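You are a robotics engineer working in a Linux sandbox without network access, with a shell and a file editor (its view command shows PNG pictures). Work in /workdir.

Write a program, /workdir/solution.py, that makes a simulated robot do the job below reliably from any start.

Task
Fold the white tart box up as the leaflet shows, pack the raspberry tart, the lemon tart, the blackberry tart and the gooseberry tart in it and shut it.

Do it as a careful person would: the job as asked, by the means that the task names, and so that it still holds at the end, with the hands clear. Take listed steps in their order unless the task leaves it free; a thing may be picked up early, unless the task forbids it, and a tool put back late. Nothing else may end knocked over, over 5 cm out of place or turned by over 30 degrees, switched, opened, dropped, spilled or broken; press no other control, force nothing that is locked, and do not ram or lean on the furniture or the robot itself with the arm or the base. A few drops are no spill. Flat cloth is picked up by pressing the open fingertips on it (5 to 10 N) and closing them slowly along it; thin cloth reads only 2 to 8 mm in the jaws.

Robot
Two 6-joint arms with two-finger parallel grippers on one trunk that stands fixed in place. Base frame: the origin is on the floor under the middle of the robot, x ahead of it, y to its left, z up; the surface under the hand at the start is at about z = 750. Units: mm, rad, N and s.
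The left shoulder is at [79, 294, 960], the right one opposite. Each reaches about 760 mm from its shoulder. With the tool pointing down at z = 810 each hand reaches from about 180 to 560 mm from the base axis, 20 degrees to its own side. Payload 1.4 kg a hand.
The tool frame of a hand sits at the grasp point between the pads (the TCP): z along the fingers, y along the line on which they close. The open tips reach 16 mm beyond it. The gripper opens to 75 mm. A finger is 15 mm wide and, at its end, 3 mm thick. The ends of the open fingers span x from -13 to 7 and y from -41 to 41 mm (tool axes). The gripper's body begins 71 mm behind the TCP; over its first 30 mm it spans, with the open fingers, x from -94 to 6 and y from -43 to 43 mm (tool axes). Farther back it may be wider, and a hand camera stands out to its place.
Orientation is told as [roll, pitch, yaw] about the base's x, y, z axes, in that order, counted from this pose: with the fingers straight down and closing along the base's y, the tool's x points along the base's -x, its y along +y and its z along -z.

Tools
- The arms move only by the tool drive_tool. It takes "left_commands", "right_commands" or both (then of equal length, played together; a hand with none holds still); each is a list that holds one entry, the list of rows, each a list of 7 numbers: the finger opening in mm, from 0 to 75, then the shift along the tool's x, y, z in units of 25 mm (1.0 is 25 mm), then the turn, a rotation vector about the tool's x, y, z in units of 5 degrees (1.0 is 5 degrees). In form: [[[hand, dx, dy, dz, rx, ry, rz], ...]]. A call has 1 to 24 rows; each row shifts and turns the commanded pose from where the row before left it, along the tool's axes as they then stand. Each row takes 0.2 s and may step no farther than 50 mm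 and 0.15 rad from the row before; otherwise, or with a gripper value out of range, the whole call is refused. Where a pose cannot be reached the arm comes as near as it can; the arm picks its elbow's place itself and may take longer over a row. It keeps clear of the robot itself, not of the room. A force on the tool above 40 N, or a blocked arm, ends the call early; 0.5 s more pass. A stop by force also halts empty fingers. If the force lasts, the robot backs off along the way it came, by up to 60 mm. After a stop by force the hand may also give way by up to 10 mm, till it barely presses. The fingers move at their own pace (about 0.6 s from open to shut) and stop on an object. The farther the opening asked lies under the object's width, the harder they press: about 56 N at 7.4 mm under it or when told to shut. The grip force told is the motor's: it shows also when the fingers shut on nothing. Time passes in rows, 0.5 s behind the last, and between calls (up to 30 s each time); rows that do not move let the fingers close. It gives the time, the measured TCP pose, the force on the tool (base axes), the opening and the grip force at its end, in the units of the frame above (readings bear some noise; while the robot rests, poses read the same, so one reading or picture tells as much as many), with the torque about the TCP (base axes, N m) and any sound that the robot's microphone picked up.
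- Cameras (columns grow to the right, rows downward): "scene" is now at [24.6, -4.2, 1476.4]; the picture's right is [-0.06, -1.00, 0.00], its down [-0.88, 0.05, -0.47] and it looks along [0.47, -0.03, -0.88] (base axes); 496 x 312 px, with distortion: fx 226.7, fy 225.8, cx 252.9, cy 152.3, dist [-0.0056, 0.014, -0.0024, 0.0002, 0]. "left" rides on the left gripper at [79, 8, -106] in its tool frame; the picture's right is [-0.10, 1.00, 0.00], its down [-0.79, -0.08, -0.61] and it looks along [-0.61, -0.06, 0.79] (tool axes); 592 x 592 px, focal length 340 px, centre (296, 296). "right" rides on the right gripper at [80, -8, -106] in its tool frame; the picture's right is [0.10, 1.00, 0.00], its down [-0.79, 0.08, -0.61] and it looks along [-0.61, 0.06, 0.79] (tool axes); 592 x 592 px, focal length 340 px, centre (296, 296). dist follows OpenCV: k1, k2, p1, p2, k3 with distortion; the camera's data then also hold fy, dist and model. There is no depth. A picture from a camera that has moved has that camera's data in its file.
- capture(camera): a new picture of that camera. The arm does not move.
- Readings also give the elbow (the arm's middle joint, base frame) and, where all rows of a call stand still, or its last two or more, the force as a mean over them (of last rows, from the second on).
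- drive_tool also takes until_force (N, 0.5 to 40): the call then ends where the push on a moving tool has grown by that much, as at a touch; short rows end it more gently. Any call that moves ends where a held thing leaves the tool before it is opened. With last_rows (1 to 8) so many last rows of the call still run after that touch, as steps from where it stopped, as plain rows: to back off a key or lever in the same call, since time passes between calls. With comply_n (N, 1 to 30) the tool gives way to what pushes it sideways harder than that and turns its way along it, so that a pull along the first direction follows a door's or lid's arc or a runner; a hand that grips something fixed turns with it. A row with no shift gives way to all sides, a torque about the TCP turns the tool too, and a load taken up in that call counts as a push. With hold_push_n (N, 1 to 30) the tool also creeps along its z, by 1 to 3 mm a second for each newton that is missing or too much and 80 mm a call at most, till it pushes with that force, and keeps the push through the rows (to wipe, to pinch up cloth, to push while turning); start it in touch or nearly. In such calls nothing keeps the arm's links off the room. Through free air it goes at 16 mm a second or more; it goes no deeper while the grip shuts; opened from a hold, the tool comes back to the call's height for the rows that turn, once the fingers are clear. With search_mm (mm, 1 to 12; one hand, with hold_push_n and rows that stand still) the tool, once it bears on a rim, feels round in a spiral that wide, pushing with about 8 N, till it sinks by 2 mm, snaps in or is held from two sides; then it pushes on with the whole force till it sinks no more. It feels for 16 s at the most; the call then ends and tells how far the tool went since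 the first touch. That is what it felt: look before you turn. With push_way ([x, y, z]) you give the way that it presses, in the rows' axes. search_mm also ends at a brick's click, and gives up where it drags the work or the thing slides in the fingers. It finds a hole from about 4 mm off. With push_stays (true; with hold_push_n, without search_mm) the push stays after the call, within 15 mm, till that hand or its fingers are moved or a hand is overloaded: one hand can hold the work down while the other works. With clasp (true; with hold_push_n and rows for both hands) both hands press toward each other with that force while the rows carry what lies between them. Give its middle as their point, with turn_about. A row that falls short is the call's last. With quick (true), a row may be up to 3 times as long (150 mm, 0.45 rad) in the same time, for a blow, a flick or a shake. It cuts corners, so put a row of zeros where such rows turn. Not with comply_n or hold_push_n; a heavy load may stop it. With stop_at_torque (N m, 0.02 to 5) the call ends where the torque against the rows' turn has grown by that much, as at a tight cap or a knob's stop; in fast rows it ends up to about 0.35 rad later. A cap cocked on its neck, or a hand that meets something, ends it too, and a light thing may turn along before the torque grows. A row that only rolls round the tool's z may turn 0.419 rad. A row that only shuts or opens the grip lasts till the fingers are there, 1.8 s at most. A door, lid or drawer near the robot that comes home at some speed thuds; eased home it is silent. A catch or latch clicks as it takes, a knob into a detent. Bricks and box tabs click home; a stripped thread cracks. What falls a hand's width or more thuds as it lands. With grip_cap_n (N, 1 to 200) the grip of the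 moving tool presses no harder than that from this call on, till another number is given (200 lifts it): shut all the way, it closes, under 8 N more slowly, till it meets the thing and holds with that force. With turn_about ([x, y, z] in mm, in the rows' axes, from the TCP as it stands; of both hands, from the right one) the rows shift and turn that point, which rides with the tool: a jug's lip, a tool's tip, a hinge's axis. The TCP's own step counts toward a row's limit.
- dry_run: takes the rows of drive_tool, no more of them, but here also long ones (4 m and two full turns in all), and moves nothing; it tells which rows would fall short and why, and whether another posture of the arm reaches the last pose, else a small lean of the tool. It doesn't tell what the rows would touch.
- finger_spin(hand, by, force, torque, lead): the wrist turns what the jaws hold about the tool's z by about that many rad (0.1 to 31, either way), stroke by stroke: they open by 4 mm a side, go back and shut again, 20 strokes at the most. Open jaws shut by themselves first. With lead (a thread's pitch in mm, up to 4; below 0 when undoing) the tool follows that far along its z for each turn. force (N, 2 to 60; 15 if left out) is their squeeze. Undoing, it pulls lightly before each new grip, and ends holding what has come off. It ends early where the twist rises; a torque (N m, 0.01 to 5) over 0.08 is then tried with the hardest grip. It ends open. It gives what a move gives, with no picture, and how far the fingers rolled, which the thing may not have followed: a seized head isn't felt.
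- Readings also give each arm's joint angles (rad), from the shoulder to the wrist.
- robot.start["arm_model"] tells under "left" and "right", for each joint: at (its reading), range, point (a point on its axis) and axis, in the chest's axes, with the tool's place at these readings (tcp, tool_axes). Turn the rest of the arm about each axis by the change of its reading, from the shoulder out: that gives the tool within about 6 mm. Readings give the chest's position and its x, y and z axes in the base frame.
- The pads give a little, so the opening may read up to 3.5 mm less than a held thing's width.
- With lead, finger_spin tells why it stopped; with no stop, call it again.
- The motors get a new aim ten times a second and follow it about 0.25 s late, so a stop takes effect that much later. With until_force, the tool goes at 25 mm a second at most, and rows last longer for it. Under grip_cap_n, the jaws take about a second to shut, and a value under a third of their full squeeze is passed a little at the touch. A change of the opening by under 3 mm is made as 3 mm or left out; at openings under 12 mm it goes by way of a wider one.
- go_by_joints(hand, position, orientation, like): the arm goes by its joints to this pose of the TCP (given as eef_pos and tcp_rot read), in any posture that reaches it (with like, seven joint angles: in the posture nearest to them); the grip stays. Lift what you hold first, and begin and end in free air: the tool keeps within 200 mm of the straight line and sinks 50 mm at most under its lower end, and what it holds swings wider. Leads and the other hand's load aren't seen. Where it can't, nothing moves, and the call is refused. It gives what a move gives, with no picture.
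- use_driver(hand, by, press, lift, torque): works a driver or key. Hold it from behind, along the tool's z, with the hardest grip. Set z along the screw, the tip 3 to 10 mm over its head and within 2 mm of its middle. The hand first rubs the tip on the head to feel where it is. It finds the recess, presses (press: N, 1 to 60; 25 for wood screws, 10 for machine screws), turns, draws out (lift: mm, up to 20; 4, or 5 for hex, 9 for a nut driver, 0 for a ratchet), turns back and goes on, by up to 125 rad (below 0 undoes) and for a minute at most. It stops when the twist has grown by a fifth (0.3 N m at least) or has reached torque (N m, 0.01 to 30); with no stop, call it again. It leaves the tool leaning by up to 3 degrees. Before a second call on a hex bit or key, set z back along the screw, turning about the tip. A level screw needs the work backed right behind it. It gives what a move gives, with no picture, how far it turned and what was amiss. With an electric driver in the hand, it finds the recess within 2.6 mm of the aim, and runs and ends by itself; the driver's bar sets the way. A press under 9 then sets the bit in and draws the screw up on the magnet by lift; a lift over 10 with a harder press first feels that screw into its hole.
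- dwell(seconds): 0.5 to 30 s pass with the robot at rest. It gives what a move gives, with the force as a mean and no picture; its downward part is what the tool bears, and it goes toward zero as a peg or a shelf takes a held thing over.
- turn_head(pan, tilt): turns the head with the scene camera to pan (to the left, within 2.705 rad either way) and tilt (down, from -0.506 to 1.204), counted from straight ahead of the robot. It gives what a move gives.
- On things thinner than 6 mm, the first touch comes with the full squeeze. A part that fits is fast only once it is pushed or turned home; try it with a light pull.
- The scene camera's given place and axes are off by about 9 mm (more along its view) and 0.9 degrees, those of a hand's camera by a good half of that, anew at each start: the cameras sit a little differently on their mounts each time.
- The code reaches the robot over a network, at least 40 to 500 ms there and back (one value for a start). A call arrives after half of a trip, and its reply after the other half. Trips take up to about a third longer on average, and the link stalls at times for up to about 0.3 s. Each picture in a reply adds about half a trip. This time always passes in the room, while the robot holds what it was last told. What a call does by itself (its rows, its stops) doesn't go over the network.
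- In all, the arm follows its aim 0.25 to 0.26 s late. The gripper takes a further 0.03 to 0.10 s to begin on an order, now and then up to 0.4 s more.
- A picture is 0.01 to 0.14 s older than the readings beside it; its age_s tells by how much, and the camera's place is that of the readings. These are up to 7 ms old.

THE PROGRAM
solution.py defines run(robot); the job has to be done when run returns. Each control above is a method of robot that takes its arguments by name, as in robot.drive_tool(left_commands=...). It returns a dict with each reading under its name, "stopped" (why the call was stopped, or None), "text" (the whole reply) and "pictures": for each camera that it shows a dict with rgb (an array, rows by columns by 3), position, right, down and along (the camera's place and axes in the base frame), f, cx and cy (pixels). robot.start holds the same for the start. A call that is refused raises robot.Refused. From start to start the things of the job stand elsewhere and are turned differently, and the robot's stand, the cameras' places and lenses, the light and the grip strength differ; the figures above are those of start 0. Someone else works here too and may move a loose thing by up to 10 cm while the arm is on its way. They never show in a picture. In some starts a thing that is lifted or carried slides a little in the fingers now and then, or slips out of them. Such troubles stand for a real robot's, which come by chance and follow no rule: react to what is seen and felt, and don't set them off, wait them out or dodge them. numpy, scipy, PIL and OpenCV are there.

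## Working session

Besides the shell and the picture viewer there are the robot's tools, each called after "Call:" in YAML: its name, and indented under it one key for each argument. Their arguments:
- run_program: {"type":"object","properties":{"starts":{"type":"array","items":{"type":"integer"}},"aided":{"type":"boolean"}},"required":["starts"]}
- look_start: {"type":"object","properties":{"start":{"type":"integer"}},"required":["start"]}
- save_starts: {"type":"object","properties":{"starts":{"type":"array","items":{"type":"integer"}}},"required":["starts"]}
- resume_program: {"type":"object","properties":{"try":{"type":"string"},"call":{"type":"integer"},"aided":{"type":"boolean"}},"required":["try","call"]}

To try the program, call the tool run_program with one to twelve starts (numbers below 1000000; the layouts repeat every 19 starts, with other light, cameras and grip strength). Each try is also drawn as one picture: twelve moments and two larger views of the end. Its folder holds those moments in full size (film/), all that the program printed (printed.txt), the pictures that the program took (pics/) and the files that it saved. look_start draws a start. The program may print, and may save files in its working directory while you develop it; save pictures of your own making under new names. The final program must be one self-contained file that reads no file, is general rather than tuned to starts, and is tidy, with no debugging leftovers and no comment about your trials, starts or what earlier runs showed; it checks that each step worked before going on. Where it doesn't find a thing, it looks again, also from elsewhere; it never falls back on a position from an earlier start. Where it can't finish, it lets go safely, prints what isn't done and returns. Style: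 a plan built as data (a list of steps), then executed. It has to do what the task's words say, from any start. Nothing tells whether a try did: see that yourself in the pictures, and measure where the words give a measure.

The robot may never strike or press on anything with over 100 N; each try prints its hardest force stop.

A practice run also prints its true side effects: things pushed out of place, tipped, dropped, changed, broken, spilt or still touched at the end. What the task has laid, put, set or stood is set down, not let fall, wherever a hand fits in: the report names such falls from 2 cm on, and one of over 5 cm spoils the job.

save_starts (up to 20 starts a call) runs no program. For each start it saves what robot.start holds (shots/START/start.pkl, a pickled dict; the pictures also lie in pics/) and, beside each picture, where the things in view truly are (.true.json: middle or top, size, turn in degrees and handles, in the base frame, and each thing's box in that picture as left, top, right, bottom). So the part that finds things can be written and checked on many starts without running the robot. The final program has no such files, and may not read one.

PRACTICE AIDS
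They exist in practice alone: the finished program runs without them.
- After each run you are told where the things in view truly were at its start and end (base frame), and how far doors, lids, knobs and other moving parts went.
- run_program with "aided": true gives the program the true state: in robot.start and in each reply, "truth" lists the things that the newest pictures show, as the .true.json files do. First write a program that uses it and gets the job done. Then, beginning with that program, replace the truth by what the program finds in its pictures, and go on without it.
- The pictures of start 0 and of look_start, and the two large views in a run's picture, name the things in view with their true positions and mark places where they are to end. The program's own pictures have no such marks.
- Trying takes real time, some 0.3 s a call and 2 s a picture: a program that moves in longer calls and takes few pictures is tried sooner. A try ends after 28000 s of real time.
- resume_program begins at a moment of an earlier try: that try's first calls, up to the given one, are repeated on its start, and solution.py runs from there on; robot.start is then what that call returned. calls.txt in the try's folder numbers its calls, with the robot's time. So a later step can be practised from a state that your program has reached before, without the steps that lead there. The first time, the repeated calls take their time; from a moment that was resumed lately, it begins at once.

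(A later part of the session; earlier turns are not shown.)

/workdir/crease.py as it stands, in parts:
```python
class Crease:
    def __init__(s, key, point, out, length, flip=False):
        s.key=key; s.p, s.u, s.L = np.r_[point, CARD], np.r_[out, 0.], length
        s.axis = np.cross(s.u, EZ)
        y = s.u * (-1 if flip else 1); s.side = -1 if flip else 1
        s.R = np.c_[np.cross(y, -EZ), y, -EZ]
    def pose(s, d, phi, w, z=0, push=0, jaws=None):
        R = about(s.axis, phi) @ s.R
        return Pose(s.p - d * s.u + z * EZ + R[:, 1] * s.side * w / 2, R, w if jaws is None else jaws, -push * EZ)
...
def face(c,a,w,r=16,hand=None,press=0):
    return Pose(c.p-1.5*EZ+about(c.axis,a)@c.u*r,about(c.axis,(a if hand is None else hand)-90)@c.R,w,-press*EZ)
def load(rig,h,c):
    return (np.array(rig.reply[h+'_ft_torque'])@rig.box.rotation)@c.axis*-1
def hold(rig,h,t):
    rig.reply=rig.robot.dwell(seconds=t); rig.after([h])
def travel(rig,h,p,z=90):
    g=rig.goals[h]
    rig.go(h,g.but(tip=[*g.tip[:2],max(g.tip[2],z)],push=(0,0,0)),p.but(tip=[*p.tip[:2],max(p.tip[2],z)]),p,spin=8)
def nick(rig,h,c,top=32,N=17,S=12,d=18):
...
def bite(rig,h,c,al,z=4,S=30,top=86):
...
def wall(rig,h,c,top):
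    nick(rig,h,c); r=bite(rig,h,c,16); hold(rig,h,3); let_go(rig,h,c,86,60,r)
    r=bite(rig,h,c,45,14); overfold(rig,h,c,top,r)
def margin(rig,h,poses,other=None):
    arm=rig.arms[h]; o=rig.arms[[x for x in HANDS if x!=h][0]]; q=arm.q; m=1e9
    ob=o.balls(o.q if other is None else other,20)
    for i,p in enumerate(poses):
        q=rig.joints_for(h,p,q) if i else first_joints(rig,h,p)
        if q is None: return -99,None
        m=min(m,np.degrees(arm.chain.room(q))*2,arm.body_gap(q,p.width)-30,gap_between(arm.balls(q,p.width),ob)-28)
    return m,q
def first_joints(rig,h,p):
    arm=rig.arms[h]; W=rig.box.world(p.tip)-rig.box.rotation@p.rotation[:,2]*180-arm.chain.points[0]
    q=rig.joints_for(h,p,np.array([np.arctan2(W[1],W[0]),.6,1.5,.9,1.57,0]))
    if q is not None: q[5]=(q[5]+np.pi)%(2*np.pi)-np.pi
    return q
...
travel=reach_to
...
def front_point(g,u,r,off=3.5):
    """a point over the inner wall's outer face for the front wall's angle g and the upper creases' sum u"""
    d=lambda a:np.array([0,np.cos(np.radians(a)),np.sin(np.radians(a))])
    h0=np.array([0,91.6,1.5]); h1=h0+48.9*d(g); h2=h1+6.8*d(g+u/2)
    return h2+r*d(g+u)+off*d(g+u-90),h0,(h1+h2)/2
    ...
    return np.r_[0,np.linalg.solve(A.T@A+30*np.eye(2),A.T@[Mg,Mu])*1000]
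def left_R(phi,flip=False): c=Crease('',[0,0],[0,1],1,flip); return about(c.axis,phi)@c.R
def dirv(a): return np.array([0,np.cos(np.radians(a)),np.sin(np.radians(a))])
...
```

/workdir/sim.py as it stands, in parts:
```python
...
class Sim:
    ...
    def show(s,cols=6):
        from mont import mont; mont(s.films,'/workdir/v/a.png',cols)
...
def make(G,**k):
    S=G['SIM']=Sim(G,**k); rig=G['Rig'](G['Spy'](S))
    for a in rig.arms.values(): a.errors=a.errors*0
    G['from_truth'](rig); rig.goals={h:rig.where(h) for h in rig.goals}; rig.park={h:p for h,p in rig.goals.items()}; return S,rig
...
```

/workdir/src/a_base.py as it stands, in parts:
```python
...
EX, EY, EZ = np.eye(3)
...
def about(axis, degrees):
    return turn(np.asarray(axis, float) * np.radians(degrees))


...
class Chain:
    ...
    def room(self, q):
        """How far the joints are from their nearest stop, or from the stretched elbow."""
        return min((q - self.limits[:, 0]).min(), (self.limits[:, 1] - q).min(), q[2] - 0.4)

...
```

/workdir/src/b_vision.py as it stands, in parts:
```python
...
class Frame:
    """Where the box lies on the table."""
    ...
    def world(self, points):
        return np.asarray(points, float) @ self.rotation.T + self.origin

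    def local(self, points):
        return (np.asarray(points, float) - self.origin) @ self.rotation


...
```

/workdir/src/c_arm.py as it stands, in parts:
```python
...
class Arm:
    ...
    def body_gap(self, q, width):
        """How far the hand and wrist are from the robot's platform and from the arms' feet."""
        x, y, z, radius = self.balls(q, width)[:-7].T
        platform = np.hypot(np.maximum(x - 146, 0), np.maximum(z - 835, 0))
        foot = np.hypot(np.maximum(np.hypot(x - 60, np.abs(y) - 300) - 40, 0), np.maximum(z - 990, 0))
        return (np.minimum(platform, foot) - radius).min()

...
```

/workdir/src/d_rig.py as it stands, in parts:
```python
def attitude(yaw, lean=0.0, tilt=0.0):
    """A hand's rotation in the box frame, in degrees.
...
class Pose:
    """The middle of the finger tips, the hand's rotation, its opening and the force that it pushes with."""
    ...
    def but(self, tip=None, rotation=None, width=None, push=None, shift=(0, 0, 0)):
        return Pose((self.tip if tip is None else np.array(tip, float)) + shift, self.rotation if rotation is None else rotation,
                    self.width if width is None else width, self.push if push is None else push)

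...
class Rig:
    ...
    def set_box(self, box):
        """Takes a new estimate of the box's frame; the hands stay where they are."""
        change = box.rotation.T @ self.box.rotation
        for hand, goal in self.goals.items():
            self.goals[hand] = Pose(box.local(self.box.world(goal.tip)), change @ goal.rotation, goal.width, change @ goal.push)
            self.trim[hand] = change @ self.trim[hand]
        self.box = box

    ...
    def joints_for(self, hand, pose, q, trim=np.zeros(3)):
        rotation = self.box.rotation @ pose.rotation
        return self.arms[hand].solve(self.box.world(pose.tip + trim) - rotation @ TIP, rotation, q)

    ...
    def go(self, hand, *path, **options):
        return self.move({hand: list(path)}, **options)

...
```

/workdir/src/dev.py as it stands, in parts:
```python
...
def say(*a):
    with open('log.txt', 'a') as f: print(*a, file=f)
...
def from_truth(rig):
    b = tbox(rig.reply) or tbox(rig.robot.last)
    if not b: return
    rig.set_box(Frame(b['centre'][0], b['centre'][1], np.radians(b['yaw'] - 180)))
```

View /workdir/start0/pics/000_scene.png

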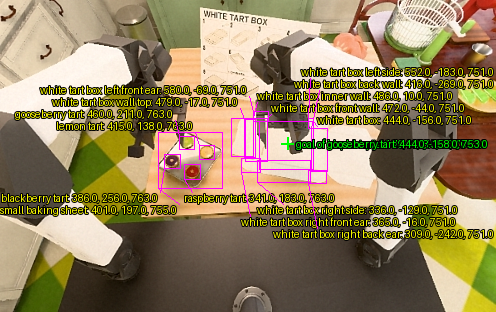

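```bash
cd /workdir && cat >> crease.py <<'E'
CR={'FS':Crease('FS',[86.5,0],[1,0],49.1),'NS':Crease('NS',[-86.5,0],[-1,0],49.1),'IW':Crease('IW',[0,144],[0,1],49.6),
    'FWg':Crease('FWg',[81.5,-240],[1,0],41.5),'NW':Crease('NW',[-81.5,-240],[-1,0],41.5),'FL':Crease('FL',[0,-314],[0,-1],41)}
def variant(c,flip,along=0): return Crease(c.key,c.p[:2]+c.axis[:2]*along,c.u[:2],c.L,flip)
def best(rig,h,c,top):
    o=[]
    for f in (0,1):
        v=variant(c,f); o.append((margin(rig,h,[v.pose(18,-3,75,0)]+[face(v,a,0) for a in range(70,top+1,10)]+[face(v,top,0)])[0],f,v))
    say(c.key,'margins',[round(x[0]) for x in o]); return max(o,key=lambda x:x[0])[2]
def carry(rig,h,x,y,th):
    g=rig.goals[h].but(push=(0,0,0)); new=Frame(x,y,np.radians(th)); P=[]
    for s in np.linspace(0,1,6)[1:]:
        f=Frame(*(rig.box.values+(new.values-rig.box.values)*s)); P.append(Pose(rig.box.local(f.world(g.tip)),rig.box.rotation.T@f.rotation@g.rotation,g.width))
    rig.go(h,*P,speed=12,spin=3,rest=1); rig.set_box(new)
def side_grip(sx,y,z,flip,lean,w=0): return Pose([86.5*sx,y,z],about(EX,lean)@attitude(90+180*flip),w)
def tilt_path(p,sy,top,N=14):
    H=np.array([0,91.6*sy,1.5]); P=[]
    for a in np.arange(0,top+.1,5):
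        R=about(EX,-a*sy); P.append(Pose(H+R@(p.tip-H),R@p.rotation,0,-EZ*(3+(N-3)*a/top)))
    return P
def tilt(rig,h,sy,top=90,lean=45,y=0,z=22,N=14):
    from_truth(rig); o=[]
    for sx in (-1,1):
        for f in (0,1):
            P=tilt_path(side_grip(sx,y*sy,z,f,lean*sy),sy,top,N); o.append((margin(rig,h,P)[0],sx,f,P))
    say('tilt margins',[(round(x[0]),x[1],x[2]) for x in o]); m,sx,f,P=max(o,key=lambda x:x[0])
    p=P[0].but(width=50,push=(0,0,0),shift=EX*sx*3)
    travel(rig,h,p.but(shift=EZ*55)); rig.go(h,p,speed=7); rig.go(h,P[0].but(push=(0,0,0)),speed=3,rest=3,grip_cap_n=200)
    rig.go(h,*P,spin=4,speed=10); hold(rig,h,8); rig.go(h,*P[::-1],spin=6,speed=15); rig.go(h,p,rest=2); rig.go(h,p.but(shift=EZ*55),speed=15)
def straddle(rig,path,r=34,phi=-12,flip=False):
    h='right'; P=[]; from_truth(rig)
    for g,up,F,w,ph in path:
        p=front_point(g,up,r,2)[0]; P.append(Pose(p+about(EX,ph)@EY*w/2,left_R(ph,flip),w,-EZ*F))
    travel(rig,h,P[0].but(shift=EZ*25),110); rig.go(h,P[0],speed=5)
    rig.go(h,*P,speed=2.5,rest=2,grip_cap_n=200); rig.go(h,P[-1].but(width=0),rest=4)
    rig.go(h,P[-1].but(width=40,push=(0,0,0)),rest=2); rig.go(h,rig.goals[h].but(shift=EZ*70),speed=12)
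STR=[(52,78,0,75,-12),(55,105,5,75,-12),(70,118,8,62,-12),(84,135,8,45,-10),(90,155,5,28,-5),(90,175,2,13,0)]
E
cat > s8.py <<'E'
from sim import *
G=load(); globals().update(G); h='right'
S,rig=make(G,box=(390,-250,5),ang={'FS':76,'NS':74,'FFe':82,'NFe':82,'FBe':82,'NBe':82})
S.centre=(0,60,70); S.views=[(90,0)]; S.zoom=.7; S.size=(170,220)
wall(rig,h,best(rig,h,CR['IW'],140),140)
S.every=2.5
tilt(rig,h,1)
S.every=0
straddle(rig,STR)
S.show(6)
E
python3 s8.py | cut -c1-220
```

```text
IW margins [53, -116] | 
#1 r g[0,163,23] e[-0.0,-0.0,-0.0] w75 F[0,0,0] r[0,0,0] M[0,0,0] G0 B389,-249,751,5 FBe82 FFe82 FS76 NBe82 NFe82 NS74   | 
#2 r g[0,163,6] e[-0.1,-0.1,-0.0] w75 F[0,0,0] r[0,0,0] M[0,0,0] G0 B389,-249,751,5 FBe82 FFe82 FS76 NBe82 NFe82 NS74   | 
#3 r g[0,163,1] e[-0.2,0.1,0.1] w75 F[0,-2,17] r[0,0,0] M[66,-3,1] G0 B389,-249,751,5 FBe82 FFe82 FS76 NBe82 NFe82 NS74   | table/r.ta17
#4 r g[0,163,1] e[0.9,2.5,-0.4] w58 F[0,2,20] r[0,0,0] M[-31,8,-1] G5 B389,-247,751,4 FBe82 FFe82 FS76 NBe82 NFe82 NS74 WT1   | table/r.ta4 FW/r.tb17 IW/r.ta7
#5 r g[0,163,4] e[0.9,2.4,-0.1] w58 F[0,3,16] r[0,0,0] M[-42,13,-15] G12 B389,-247,751,4 FBe82 FFe82 FS76 IW3 NBe82 NFe82 NS74 WT4   | FW/r.tb19 IW/r.ta13
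#6 r g[0,160,16] e[1.2,2.7,0.0] w54 F[1,4,14] r[0,0,0] M[-15,15,-22] G9 B389,-248,751,4 FBe82 FFe89 FS76 IW19 NBe82 NFe82 NS74 WT17   | FW/r.tb12 IW/r.ta13
#7 r g[0,160,16] e[3.0,5.0,-0.4] w44 F[-1,5,10] r[1,-1,0] M[-7,-2,13] G12 B390,-251,751,4 FBe82 FFe82 FS76 IW23 NBe82 NFe82 NS74 WT9   | WT/r.tb5 IW/r.ta16 IW/r.tb5
#8 r g[0,167,20] e[3.6,6.5,1.8] w74 F[0,4,16] r[1,-1,-1] M[-27,6,-1] G0 B390,-255,751,4 FBe82 FFe82 FS76 FW-2 IW9 NBe82 NFe82 NS74 WT1   | WT/r.tb17
#9 r g[0,172,11] e[-0.0,0.0,-0.0] w75 F[0,0,0] r[0,0,0] M[0,0,0] G0 B390,-257,751,4 FBe82 FFe82 FS76 IW8 NBe82 NFe82 NS74 WT4   | 
#10 r g[0,167,4] e[-0.1,-0.1,-0.1] w75 F[0,0,0] r[0,0,0] M[0,0,0] G0 B390,-257,751,4 FBe82 FFe82 FS76 IW8 NBe82 NFe82 NS74 WT4   | 
#11 r g[0,170,4] e[-0.6,-0.4,5.5] w23 F[2,1,11] r[0,0,0] M[-37,18,-3] G30 B390,-265,751,4 FBe82 FFe82 FS76 IW20 NBe82 NFe82 NS74 WT3   | IW/r.ta30 IW/r.tb31
#12 r g[0,164,34] e[-4.6,-16.9,7.2] w2 F[0,-3,9] r[-4,1,1] M[-37,-29,22] G55 B389,-259,751,5 FBe82 FFe82 FS76 IW53 NBe82 NFe82 NS74 WT32   | IW/r.ta81 IW/r.tb78
#13 r g[0,147,40] e[-2.9,-3.2,2.5] w2 F[0,-4,3] r[-1,1,0] M[-35,-33,20] G56 B388,-259,751,4 FBe82 FFe82 FS76 IW50 NBe82 NFe82 NS74 WT39   | IW/r.ta61 IW/r.tb61
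#14 r g[0,147,40] e[1.1,-4.3,1.1] w1 F[1,-19,0] r[-1,0,0] M[-101,-1,17] G49 B393,-259,752,4 FBe82 FFe82 FS76 FW8 IW45 NBe82 NFe82 NS74 WT36   | IW/r.ta57 IW/r.tb72
#15 r g[0,159,43] e[0.0,-0.0,0.0] w60 F[0,0,0] r[0,0,0] M[0,0,0] G0 B391,-262,751,4 FBe82 FFe82 FS76 FW2 IW25 NBe82 NFe82 NS74 WT18   | 
#16 r g[0,155,14] e[-0.1,0.0,0.0] w75 F[0,0,0] r[0,0,0] M[0,0,0] G0 B391,-262,751,4 FBe82 FFe82 FS76 FW2 IW25 NBe82 NFe82 NS74 WT18   | 
#17 r g[0,167,14] e[-2.3,-10.8,7.2] w13 F[3,-1,11] r[-3,0,0] M[-30,7,-24] G28 B392,-271,751,4 FBe82 FFe82 FS76 IW41 NBe82 NFe82 NS74 WT17   | IW/r.ta28 IW/r.tb25
#18 r g[0,147,28] e[-1.0,-0.5,3.0] w1 F[-3,22,3] r[0,0,0] M[90,-39,-89] G49 B386,-261,752,4 FBe82 FFe82 FS76 IW51 NBe82 NFe82 NS74 WT39   | IW/r.ta61 IW/r.tb44
#19 r g[0,123,21] e[4.5,8.9,13.8] w1 F[0,-7,1] r[4,-1,0] M[-51,-16,4] G54 B394,-249,751,5 FBe82 FFe102 FS77 FW15 IW68 NBe82 NFe82 NS74 WT61   | FFe/r.ub1 IW/r.ta33 IW/r.tb33
#20 r g[0,123,21] e[6.0,9.3,14.3] w2 F[3,-2,16] r[5,-2,0] M[-47,8,67] G55 B399,-248,751,6 FBe82 FFe95 FS77 FW16 IW65 NBe82 NFe82 NS74 WT62   | FFe/r.mb21 IW/r.ta68 IW/r.tb70
#21 r g[0,144,32] e[0.0,-0.0,0.0] w60 F[0,0,0] r[0,0,0] M[0,0,0] G1 B386,-266,751,3 FBe82 FFe82 FS76 FW5 IW37 NBe82 NFe82 NS74 WT34   | 
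#22 r g[0,144,70] e[-0.0,0.0,0.0] w60 F[0,0,0] r[0,0,0] M[0,0,0] G0 B386,-266,751,3 FBe82 FFe82 FS76 FW5 IW37 NBe82 NFe82 NS74 WT34   | 
tilt margins [(4, -1, 0), (-49, -1, 1), (-99, 1, 0), (-19, 1, 1)] | Traceback (most recent call last):
  File "/workdir/s8.py", line 7, in <module>
    tilt(rig,h,1)
    ~~~~^^^^^^^^^
  File "sol", line 767, in tilt
  File "sol", line 699, in reach_to
  File "sol", line 520, in go
  File "sol", line 490, in move
  File "sol", line 477, in rows_for
Trouble: the right hand cannot reach [-90.   0.  90.] of the box
```

```bash
cd /workdir && cat > k8.py <<'E'
from sim import *
G=load(True); globals().update(G); h='right'
S,rig=make(G,box=(390,-250,5))
def mm(P):
    arm=rig.arms[h]; q=first_joints(rig,h,P[0]); a=b=1e9
    for p in P:
        if q is None: return -99,-99
        q=rig.joints_for(h,p,q)
        if q is None: return -99,-99
        a=min(a,np.degrees(arm.chain.room(q))*2); b=min(b,arm.body_gap(q,0)-30)
    return a,b
for sy in (1,-1):
  for box in [(390,-250,5),(390,-250,-15),(390,-250,25),(440,-250,5),(440,-250,-15),(440,-250,25),(340,-250,5),(390,-150,5),(390,-150,25),(390,-330,0)]:
    rig.set_box(Frame(box[0],box[1],np.radians(box[2]))); o=[]
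    for sx in (-1,1):
        for f in (0,1):
            for lean in (35,45,55):
                o.append((mm(tilt_path(side_grip(sx,0,22,f,lean*sy),sy,90)[::3]),sx,f,lean))
    o.sort(key=lambda x:-min(x[0])); print(sy,box,[(np.round(x[0]).astype(int).tolist(),*x[1:]) for x in o[:3]])
E
python3 k8.py
```

```text
1 (390, -250, 5) [([9, 64], -1, 0, 45), ([-4, 62], -1, 0, 35), ([-5, 256], 1, 1, 55)]
1 (390, -250, -15) [([-6, 68], -1, 0, 55), ([-32, 72], -1, 0, 45), ([-64, 54], -1, 1, 55)]
1 (390, -250, 25) [([8, 40], -1, 1, 55), ([7, 167], 1, 1, 45), ([4, 150], 1, 0, 35)]
1 (440, -250, 5) [([8, 114], -1, 0, 45), ([-8, 118], -1, 0, 55), ([-12, 112], -1, 0, 35)]
1 (440, -250, -15) [([-27, 118], -1, 0, 55), ([-56, 104], -1, 1, 55), ([-68, 104], -1, 1, 45)]
1 (440, -250, 25) [([14, 79], -1, 1, 55), ([5, 64], -1, 1, 45), ([-2, 200], 1, 0, 35)]
1 (340, -250, 5) [([5, 189], 1, 0, 55), ([2, 16], -1, 0, 45), ([2, 12], -1, 0, 35)]
1 (390, -150, 5) [([-7, 70], -1, 0, 55), ([-34, 64], -1, 0, 45), ([-54, 90], -1, 1, 55)]
1 (390, -150, 25) [([1, -2], -1, 0, 45), ([-4, 176], 1, 1, 55), ([1, -7], -1, 0, 35)]
1 (390, -330, 0) [([9, 255], 1, 1, 55), ([4, 82], -1, 0, 35), ([-7, 255], 1, 1, 45)]
-1 (390, -250, 5) [([9, 81], -1, 1, 35), ([6, 244], 1, 0, 55), ([-6, 249], 1, 1, 55)]
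-1 (390, -250, -15) [([17, 67], -1, 0, 55), ([7, 209], 1, 0, 35), ([4, 52], -1, 0, 45)]
-1 (390, -250, 25) [([9, 51], -1, 1, 55), ([-13, 53], -1, 1, 45), ([-35, 187], 1, 0, 55)]
-1 (440, -250, 5) [([2, 130], -1, 1, 35), ([-1, 128], -1, 1, 45), ([-12, 122], -1, 0, 55)]
-1 (440, -250, -15) [([20, 99], -1, 0, 45), ([2, 110], -1, 0, 55), ([-4, 93], -1, 0, 35)]
-1 (440, -250, 25) [([-10, 101], -1, 1, 55), ([-40, 103], -1, 1, 45), ([-48, 80], -1, 0, 55)]
-1 (340, -250, 5) [([6, 200], 1, 1, 45), ([2, 194], 1, 0, 55), ([-4, 32], -1, 1, 35)]
-1 (390, -150, 5) [([16, 72], -1, 0, 55), ([4, 72], -1, 0, 45), ([4, 245], 1, 0, 35)]
-1 (390, -150, 25) [([5, 53], -1, 1, 45), ([-2, 57], -1, 1, 35), ([-8, 187], 1, 0, 55)]
-1 (390, -330, 0) [([12, 83], -1, 1, 45), ([-7, 82], -1, 1, 35), ([-7, 255], 1, 0, 55)]
```

```bash
cd /workdir && cat > k8.py <<'E'
from sim import *
G=load(True); globals().update(G); h='right'
S,rig=make(G,box=(390,-250,5)); arm=rig.arms[h]
print(np.degrees(arm.chain.limits).round().tolist())
def mm(p):
    q=first_joints(rig,h,p)
    if q is None: return -99,'x'
    L=np.r_[q-arm.chain.limits[:,0],arm.chain.limits[:,1]-q,q[2]-.4]; a=np.degrees(L.min())*2; b=arm.body_gap(q,0)-30
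    return (a,('l0 l1 l2 l3 l4 l5 h0 h1 h2 h3 h4 h5 el'.split())[L.argmin()]) if a<b else (b,'bd')
for sy in (1,-1):
 for f in (0,1):
  for lean in (30,45,60):
   o=[]
   for k in (0,-1):
    for th in (-35,-15,5,25,45):
     rig.set_box(Frame(410,-250,np.radians(th))); m=mm(tilt_path(side_grip(-1,0,22,f,lean*sy),sy,90)[k]); o.append('%4d%s'%m)
    o.append(' |')
   print(sy,f,lean,*o)
E
python3 k8.py
```

```text
[[-148.0, 173.0], [-88.0, 118.0], [2.0, 175.0], [-88.0, 88.0], [2.0, 178.0], [-118.0, 118.0]]
1 0 30   60h2   67h2   39l5  -14l5  -58l5  |  -99x  -99x  -16h3    9bd  -32bd  |
1 0 45   38h2   60h2   11l5  -40l5  -75l5  |  -99x  -42h3   12h3   16bd  -21bd  |
1 0 60   21h2   56l4  -26l5  -68l5  -92l5  |  -99x    0h3   37h3   35bd    7bd  |
1 1 30  -17h5   51h5   96h2   72h3   44h3  |  -99x  -89h5  -70h5  -41h5  -32bd  |
1 1 45  -11h5   66h2   90h3   45h3    8h3  |  -99x  -72h5  -44h5   -5h5   -2bd  |
1 1 60  -15h5   58l4   63h3   13h3  -31h3  |  -83h5  -55h5  -20h5   24h5   34bd  |
-1 0 30   36h3   63h3   92bd   64bd    4l5  |   -7bd  -28l5  -63l5  -84l5  -99x  |
-1 0 45   -2h3   33h3   74h3   60bd   15l5  |   11bd   10l5  -34l5  -64l5  -87l5  |
-1 0 60  -49h3    0h3   46h3   47bd   13bd  |   45bd   42l5   -8l5  -45l5  -75l5  |
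-1 1 30  -70h5  -29h5   21h5   72h2   59bd  |  -11bd   45bd    0h3  -64h3  -99x  |
-1 1 45  -84h5  -52h5   -7h5   59h5   43h2  |   -6bd   47bd   25h3  -20h3  -99x  |
-1 1 60  -98h5  -76h5  -42h5   26h5   30h2  |   17bd   60bd   47h3   13h3  -99x  |
```

```bash
cd /workdir && cat >> crease.py <<'E'
def moved(rig,p,f): return Pose(rig.box.local(f.world(p.tip)),rig.box.rotation.T@f.rotation@p.rotation,p.width,p.push)
def blend(a,b,s): return Frame(*(a.values+(b.values-a.values)*s))
def tilt(rig,h,sy,mid,end,lean=47,y=0,z=22,N=14,top=90):
    from_truth(rig); mid,end=[Frame(x,y_,np.radians(t)) for x,y_,t in (mid,end)]
    T=tilt_path(side_grip(-1,y*sy,z,sy<0,lean*sy),sy,top,N); n=len(T)-1
    P=[moved(rig,p,blend(rig.box,mid,min(1,i/n*1.3))) for i,p in enumerate(T)]; Q=[moved(rig,p,blend(end,mid,min(1,i/n*1.3))).but(push=p.push*.6) for i,p in enumerate(T)][::-1]
    say('tilt margin',margin(rig,h,P)[0],margin(rig,h,Q)[0])
    p=T[0].but(width=50,push=(0,0,0),shift=EX*-3)
    travel(rig,h,p.but(shift=EZ*55)); rig.go(h,p,speed=7); rig.go(h,T[0].but(push=(0,0,0)),speed=3,rest=3,grip_cap_n=200)
    rig.go(h,*P,spin=4,speed=10); hold(rig,h,8); rig.go(h,*Q,spin=6,speed=15); rig.set_box(end); rig.go(h,p,rest=2); rig.go(h,p.but(shift=EZ*55),speed=15)
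def pressing(R,u,point,H,w,F):
    """the outer finger's tip on a point"""
    return Pose(point-about(np.cross(u,EZ),H-90)@u*w/2,about(np.cross(u,EZ),H-90)@R,w,-EZ*F)
def inner_wall(rig,g0=52,r=28,grip=((52,0,0),(53,30,2),(55,60,4),(58,90,5)),press=((60,95,135,16,5),(66,105,115,30,7),(75,115,100,40,9),(82,125,90,45,10))):
    h='right'; from_truth(rig); R=left_R(0)
    at=lambda g,u,F,w=0,r=r:Pose(front_point(g,u,r,0)[0],left_R(g+u-90),w,-EZ*F)
    travel(rig,h,at(g0,0,0,50,70),110); rig.go(h,at(g0,0,0,50),speed=7); rig.go(h,at(g0,0,0),rest=4,grip_cap_n=200)
    rig.go(h,*[at(*x) for x in grip],spin=3,speed=8); hold(rig,h,3)
    P=[pressing(R,EY,front_point(g,u,r,2)[0],H,w,F) for g,u,H,w,F in press]
    rig.go(h,*P,spin=3,speed=4); hold(rig,h,7)
    rig.go(h,*[pressing(R,EY,front_point(g,u,r,2)[0],90,60,F) for g,u,F in ((70,110,4),(58,85,1),(52,70,0))],speed=6); rig.go(h,rig.goals[h].but(shift=[0,10,40]))
E
cat > s8.py <<'E'
from sim import *
G=load(); globals().update(G); h='right'
S,rig=make(G,box=(410,-250,-10),ang={'FS':76,'NS':74,'FFe':82,'NFe':82,'FBe':82,'NBe':82})
S.centre=(0,90,60); S.views=[(90,0)]; S.zoom=1.1; S.size=(150,170)
tilt(rig,h,1,(420,-250,12),(390,-250,5))
del S.hist[:-1]
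S.every=1.6
inner_wall(rig)
straddle(rig,STR)
S.show(8)
E
python3 s8.py | cut -c1-220
```

```text
tilt margin 30.067442262956124 4.307590054343643 | 
#1 r g[-90,0,77] e[-0.0,0.0,0.0] w50 F[0,0,0] r[0,0,0] M[0,0,0] G0 B410,-249,751,-9 FBe82 FFe82 FS76 NBe82 NFe82 NS74   | 
#2 r g[-90,0,22] e[0.0,0.1,0.1] w50 F[0,0,0] r[0,0,0] M[0,0,0] G0 B410,-249,751,-9 FBe82 FFe82 FS76 NBe82 NFe82 NS74   | 
#3 r g[-86,0,22] e[2.0,2.7,2.0] w3 F[0,0,0] r[1,-1,1] M[8,-7,1] G56 B412,-247,752,-9 tilt1 BW-1 FBe82 FFe82 FS76 NBe82 NFe82 NS89   | NS/r.ta24 NS/r.ma25 NS/r.ua18 NS/r.tb27 NS/r.mb24 NS/r.ub15
#4 r g[-93,31,90] e[9.4,17.1,-2.3] w3 F[0,0,11] r[5,-2,-2] M[73,-8,-4] G56 B426,-202,826,0 tilt55 BW-9 FBe82 FFe82 FS76 FW55 LID-5 NBe82 NFe83 NS83   | NS/r.ta17 NS/r.ma23 NS/r.ua20 NS/r.tb29 NS/r.mb23 NS/r.ub12
#5 r g[-112,73,93] e[9.8,18.5,-1.8] w3 F[-5,9,25] r[5,-4,1] M[75,1,17] G56 B416,-156,850,0 tilt86 BW-5 FBe82 FFe88 FS76 FW86 LID-3 NBe82 NFe88 NS78   | NS/r.ta17 NS/r.ma23 NS/r.ua20 NS/r.tb31 NS/r.mb24 NS/r.ub14
#6 r g[-112,73,93] e[10.3,16.5,-1.9] w3 F[-3,6,21] r[4,-4,1] M[45,-3,9] G56 B416,-170,849,-6 tilt86 BW-2 FBe82 FFe88 FS76 FW86 LID-1 NBe82 NFe88 NS71   | NS/r.ta25 NS/r.ma28 NS/r.ua21 NS/r.tb35 NS/r.mb29 NS/r.ub17Traceback (most recent call last):
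  File "/workdir/s8.py", line 5, in <module>
    tilt(rig,h,1,(420,-250,12),(390,-250,5))
    ~~~~^^^^^^^^^^^^^^^^^^^^^^^^^^^^^^^^^^^^
  File "sol", line 786, in tilt
  File "sol", line 520, in go
  File "sol", line 490, in move
  File "sol", line 477, in rows_for
Trouble: the right hand cannot reach [-103.  -26.   22.] of the box
```

```bash
cd /workdir && sed -i 's/(420,-250,12),(390,-250,5))/(420,-250,12),(410,-250,-10),top=95)/' s8.py && python3 s8.py | cut -c1-220 | tail -n +6
```

```text
#5 r g[-115,81,91] e[10.4,17.9,-1.5] w3 F[-4,10,25] r[4,-4,2] M[62,-1,18] G56 B415,-158,852,-4 tilt90 BW-4 FBe82 FFe90 FS76 FW89 LID-2 NBe82 NFe90 NS71   | NS/r.ta16 NS/r.ma23 NS/r.ua20 NS/r.tb30 NS/r.mb23 NS/r.ub12
#6 r g[-115,81,91] e[13.0,12.9,-2.0] w3 F[1,3,16] r[4,-6,1] M[30,-48,3] G56 B395,-214,853,-41 tilt87 BW-2 FBe82 FFe89 FS76 FW87 NBe82 NFe87 NS36   | NS/r.ta15 NS/r.ma18 NS/r.ua20 NS/r.tb22 NS/r.mb19 NS/r.ub14
#7 r g[-86,0,22] e[8.9,0.6,0.9] w3 F[0,0,1] r[0,-3,1] M[15,-25,-5] G56 B421,-252,753,-9 tilt1 BW-2 FBe82 FFe82 FS76 FW48 NBe82 NFe84 NS87   | NS/r.ta16 NS/r.ma22 NS/r.ua19 NS/r.tb26 NS/r.mb22 NS/r.ub10
#8 r g[-90,0,22] e[3.7,0.5,0.5] w50 F[0,0,0] r[0,-1,1] M[0,-1,0] G1 B451,-258,751,-12 FBe82 FFe82 FS76 FW48 NBe82 NFe82 NS45   | 
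#9 r g[-90,0,77] e[0.7,0.5,0.3] w50 F[0,0,0] r[0,-1,1] M[0,0,0] G0 B451,-258,751,-12 FBe82 FFe82 FS76 FW48 NBe82 NFe82 NS46   | Traceback (most recent call last):
  File "/workdir/s8.py", line 8, in <module>
    inner_wall(rig)
    ~~~~~~~~~~^^^^^
  File "sol", line 793, in inner_wall
  File "sol", line 695, in reach_to
Trouble: no reach
```

View /workdir/v/a.png

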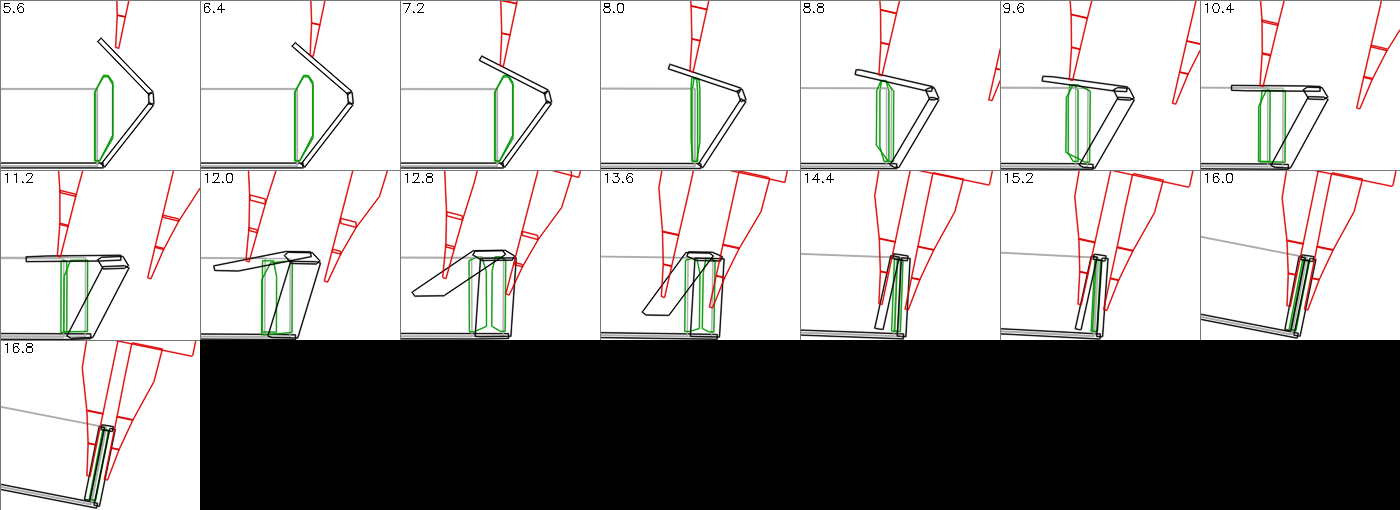

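```bash
cd /workdir
cat >> crease.py <<'E'
FWC=Crease('FW',[0,91.6],[0,1],48.9)
def on_iw(g,u,r,F=0,w=0): return Pose(front_point(g,u,r,0)[0],left_R(g+u-90),w,-EZ*F)
def lift_front(rig):
    h='right'; c=Crease('IW',[0,141],[0,1],52.6); nick(rig,h,c); r=bite(rig,h,CR['IW'],16)-3
    rig.go(h,*[on_iw(g,u,r,2) for g,u in ((0,88),(10,88),(20,89),(30,91),(40,95),(50,100))],spin=3,speed=6); hold(rig,h,7)
    rig.go(h,on_iw(40,80,r),on_iw(28,58,r),on_iw(28,58,r+2,0,60),on_iw(28,58,r+2,0,60),on_iw(28,58,75,0,60),spin=6,speed=12)
def front_up(rig,H=52,r=30):
    h='right'; from_truth(rig); c=FWC; low=np.array([0,91.6+r,6.]); R=left_R(H-90); up=dirv(H+90)
    at=lambda w,s=0:Pose(low+up*w/2+dirv(H)*s,R,w)
    rig.go(h,at(75,80),spin=7); rig.go(h,at(75),speed=7,rest=1)
    rig.go(h,*[at(w) for w in (60,45,30,20)],face(c,H,0,r+3),speed=6,rest=3,grip_cap_n=200)
    rig.go(h,*[face(c,a,0,r+3,press=3) for a in np.arange(H,94.1,4)],speed=99); hold(rig,h,8)
    rig.go(h,*[face(c,a,0,r+3) for a in (80,68,56)],face(c,56,30,r+3),face(c,56,30,r+3),face(c,56,30,130),speed=12)
def inner_wall(rig,g0=52,r=28,grip=((52,5,0),(53,30,2),(55,60,4),(58,90,5)),press=((60,95,135,16,5),(66,105,115,30,7),(75,115,100,40,9),(82,125,90,45,10))):
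    h='right'; from_truth(rig); R=left_R(0)
    rig.go(h,on_iw(g0,5,70,0,60)); rig.go(h,on_iw(g0,5,r,0,60),speed=7); rig.go(h,on_iw(g0,5,r),rest=4,grip_cap_n=200)
    rig.go(h,*[on_iw(g,u,r,F) for g,u,F in grip],spin=3,speed=8); hold(rig,h,3)
    P=[pressing(R,EY,front_point(g,u,r,2)[0],H,w,F) for g,u,H,w,F in press]
    rig.go(h,*P,spin=3,speed=4); hold(rig,h,7)
    rig.go(h,*[pressing(R,EY,front_point(g,u,r,2)[0],90,60,F) for g,u,F in ((70,110,4),(58,85,1),(52,70,0))],speed=6); rig.go(h,rig.goals[h].but(shift=[0,10,40]))
E
cat > s8.py <<'E'
from sim import *
G=load(); globals().update(G); h='right'
S,rig=make(G,box=(390,-250,5),ang={'FS':76,'NS':74,'FFe':82,'NFe':82,'FBe':82,'NBe':82})
S.centre=(0,100,60); S.views=[(90,0)]; S.zoom=1.1; S.size=(150,170)
try:
  lift_front(rig)
  S.every=2.4
  front_up(rig)
  inner_wall(rig)
  straddle(rig,STR)
finally: S.show(8)
E
python3 s8.py | sed 's/ r\[[^ ]* M[^ ]*//; s/ [NF]Be82//g' | cut -c1-190
```

```text
#1 r g[0,160,23] e[-0.0,-0.0,-0.0] w75 F[0,0,0] G0 B389,-249,751,5 FFe82 FS76 NFe82 NS74   | 
#2 r g[0,160,6] e[-0.1,-0.1,-0.0] w75 F[0,0,0] G0 B389,-249,751,5 FFe82 FS76 NFe82 NS74   | 
#3 r g[0,160,1] e[-0.2,0.1,0.1] w75 F[0,-2,17] G0 B389,-249,751,5 FFe82 FS76 NFe82 NS74   | table/r.ta17
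#4 r g[0,160,1] e[1.2,3.3,-0.4] w58 F[0,3,19] G4 B390,-250,751,4 FFe82 FS76 NFe82 NS74 WT1   | FW/r.tb19 IW/r.ta5
#5 r g[0,160,4] e[1.1,3.3,0.0] w57 F[0,3,17] G12 B390,-250,751,4 FFe82 FS76 IW3 NFe82 NS74 WT4   | FW/r.tb19 IW/r.ta12
#6 r g[0,158,17] e[1.6,2.6,-0.6] w53 F[-1,4,15] G9 B390,-250,751,4 FFe88 FS76 IW19 NFe82 NS74 WT17   | FFe/r.ub2 FW/r.tb11 IW/r.ta13
#7 r g[0,158,17] e[3.2,3.6,-1.3] w44 F[0,5,10] G12 B390,-255,751,4 FFe82 FS76 IW23 NFe82 NS74 WT8   | WT/r.tb5 IW/r.ta16 IW/r.tb7
#8 r g[0,164,20] e[3.8,6.4,1.8] w74 F[0,4,16] G0 B390,-259,751,4 FFe82 FS76 FW-1 IW9 NFe82 NS74 WT1   | WT/r.tb16
#9 r g[0,168,11] e[-0.0,0.0,-0.0] w75 F[0,0,0] G0 B390,-260,751,4 FFe82 FS76 IW8 NFe82 NS74 WT4   | 
#10 r g[0,167,4] e[-0.1,-0.1,-0.1] w75 F[0,0,0] G0 B390,-260,751,4 FFe82 FS76 IW8 NFe82 NS74 WT4   | 
#11 r g[0,170,4] e[-0.3,0.6,5.3] w22 F[0,2,11] G30 B391,-268,751,4 FFe82 FS76 IW20 NFe82 NS74 WT2   | IW/r.ta32 IW/r.tb33
#12 r g[0,164,34] e[-3.5,-10.5,6.1] w3 F[2,-1,7] G56 B390,-264,751,5 FFe82 FS76 IW46 NFe82 NS74 WT28   | IW/r.ta63 IW/r.tb62
#13 r g[0,147,40] e[-5.4,-1.4,3.8] w2 F[1,2,5] G56 B386,-260,751,5 FFe82 FS76 IW52 NFe82 NS74 WT38   | IW/r.ta66 IW/r.tb66
#14 r g[0,90,64] e[0.1,-3.2,-5.3] w0 F[5,-16,-9] G43 B398,-281,754,7 tilt2 BW2 FFe82 FS76 FW35 IW58 NFe82 NS74 WT53   | IW/r.ta55 IW/r.tb64
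#15 r g[0,90,64] e[0.7,-3.1,-5.4] w1 F[1,-14,-9] G45 B404,-277,753,7 tilt1 BW2 FFe82 FS76 FW40 IW55 NFe82 NS74 WT53   | IW/r.ta56 IW/r.tb63
#16 r g[0,144,105] e[0.0,-0.0,0.0] w60 F[0,0,0] G0 B397,-272,751,4 FFe82 FS76 FW19 IW30 NFe82 NS74 WT28   | Traceback (most recent call last):
  File "/workdir/s8.py", line 8, in <module>
    front_up(rig)
    ~~~~~~~~^^^^^
  File "sol", line 807, in front_up
  File "sol", line 520, in go
  File "sol", line 490, in move
  File "sol", line 477, in rows_for
Trouble: the right hand cannot reach [  0. 141.  92.] of the box

During handling of the above exception, another exception occurred:

Traceback (most recent call last):
  File "/workdir/s8.py", line 11, in <module>
    finally: S.show(8)
             ~~~~~~^^^
  File "/workdir/sim.py", line 133, in show
    from mont import mont; mont(s.films,'/workdir/v/a.png',cols)
                           ~~~~^^^^^^^^^^^^^^^^^^^^^^^^^^^^^^^^^
  File "/workdir/mont.py", line 5, in mont
    h=max(i.shape[0] for i in ims); w=max(i.shape[1] for i in ims)
ValueError: max() iterable argument is empty
```

View /workdir/v/a.png

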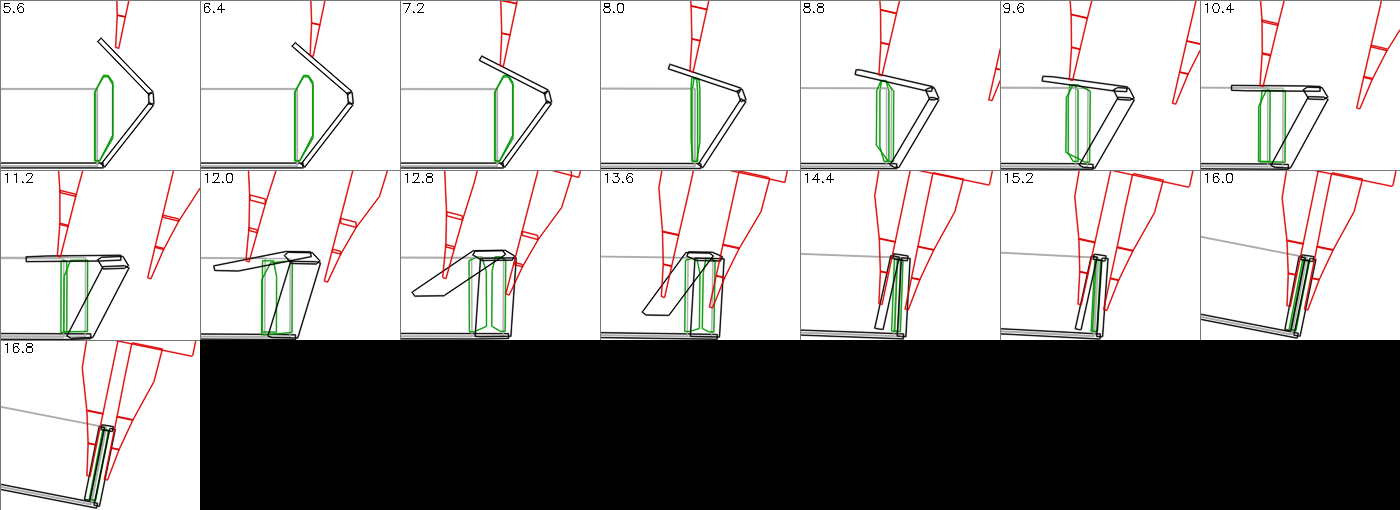

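```bash
cd /workdir && python3 - <<'E'
s=open('crease.py').read()
s=s.replace("def __init__(s, key, point, out, length, flip=False):","def __init__(s, key, point, out, length, flip=False, lean=0):")
s=s.replace("s.R = np.c_[np.cross(y, -EZ), y, -EZ]","s.R = np.c_[np.cross(y, -EZ), y, -EZ] @ about(EY, -lean)")
s=s.replace("def left_R(phi,flip=False): c=Crease('',[0,0],[0,1],1,flip)","LEAN=0\ndef left_R(phi,flip=False): c=Crease('',[0,0],[0,1],1,flip,LEAN)")
s=s.replace("h='right'; from_truth(rig); c=FWC;","h='right'; from_truth(rig); c=Crease('FW',[0,91.6],[0,1],48.9,False,LEAN);")
s=s.replace("c=Crease('IW',[0,141],[0,1],52.6); nick(rig,h,c);","c=Crease('IW',[0,141],[0,1],52.6); nick(rig,h,c,S=8);")
open('crease.py','w').write(s)
E
cat > k8.py <<'E'
from sim import *
G=load(True); globals().update(G); h='right'
S,rig=make(G,box=(390,-250,5)); arm=rig.arms[h]
def mm(p):
    q=first_joints(rig,h,p)
    if q is None: return -99,'x'
    L=np.r_[q-arm.chain.limits[:,0],arm.chain.limits[:,1]-q,q[2]-.4]; a=np.degrees(L.min())*2; b=arm.body_gap(q,0)-30
    return (a,('l0 l1 l2 l3 l4 l5 h0 h1 h2 h3 h4 h5 el'.split())[L.argmin()]) if a<b else (b,'bd')
for box in [(390,-250,5),(390,-250,-15),(390,-250,20),(350,-250,5),(390,-300,5),(390,-200,5)]:
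  rig.set_box(Frame(box[0],box[1],np.radians(box[2])))
  for lean in (0,15,30):
    G['LEAN']=lean; print(box,lean,*['%4d%s'%mm(p) for p in [on_iw(52,0,80),on_iw(52,0,28),on_iw(0,90,10),on_iw(90,0,70),on_iw(50,105,28),on_iw(90,0,-10)]])
print(left_R(0))
E
python3 k8.py
```

```text
(390, -250, 5) 0  -39h3    0h3   86h3   49h3   47l4   81h3
(390, -250, 5) 15   12h3   41h3   77bd   87h3   46l4   92bd
(390, -250, 5) 30   56h3   53bd   49bd  102h2   58l4   59bd
(390, -250, -15) 0  -99x  -99x   74h3   43h3   49l4   74h3
(390, -250, -15) 15  -99x  -18h3  112h3   78h3   68l4  111h3
(390, -250, -15) 30   -8h3   29h3  103bd  113h3   32l3   93bd
(390, -250, 20) 0    9h3   35h3   83bd   54h3   28h3   86h3
(390, -250, 20) 15   49h3   44bd   47bd   92h3   45l4   77bd
(390, -250, 20) 30   41bd   17bd   19bd   89h2   40l4   44bd
(350, -250, 5) 0  -17h3   10h3   77bd   56h3   48l4   89h3
(350, -250, 5) 15   16h3   44h3   39bd   90h3   45l4   58bd
(350, -250, 5) 30   45bd   17bd    9bd   80bd   19bd   22bd
(390, -300, 5) 0   -5h3   21h3   93h3   53h3   49h3   85h3
(390, -300, 5) 15   34h3   62h3   77bd   90h3   44l4   92bd
(390, -300, 5) 30   72bd   53bd   49bd   93h2   46l4   59bd
(390, -200, 5) 0  -99x  -99x   77h3   44h3   45l4   75h3
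(390, -200, 5) 15  -21h3   17h3   77bd   83h3   53l4   92bd
(390, -200, 5) 30   31h3   53bd   49bd  103bd   57h2   59bd
[[-0.9  0.   0.5]
 [ 0.   1.   0. ]
 [-0.5  0.  -0.9]]
```

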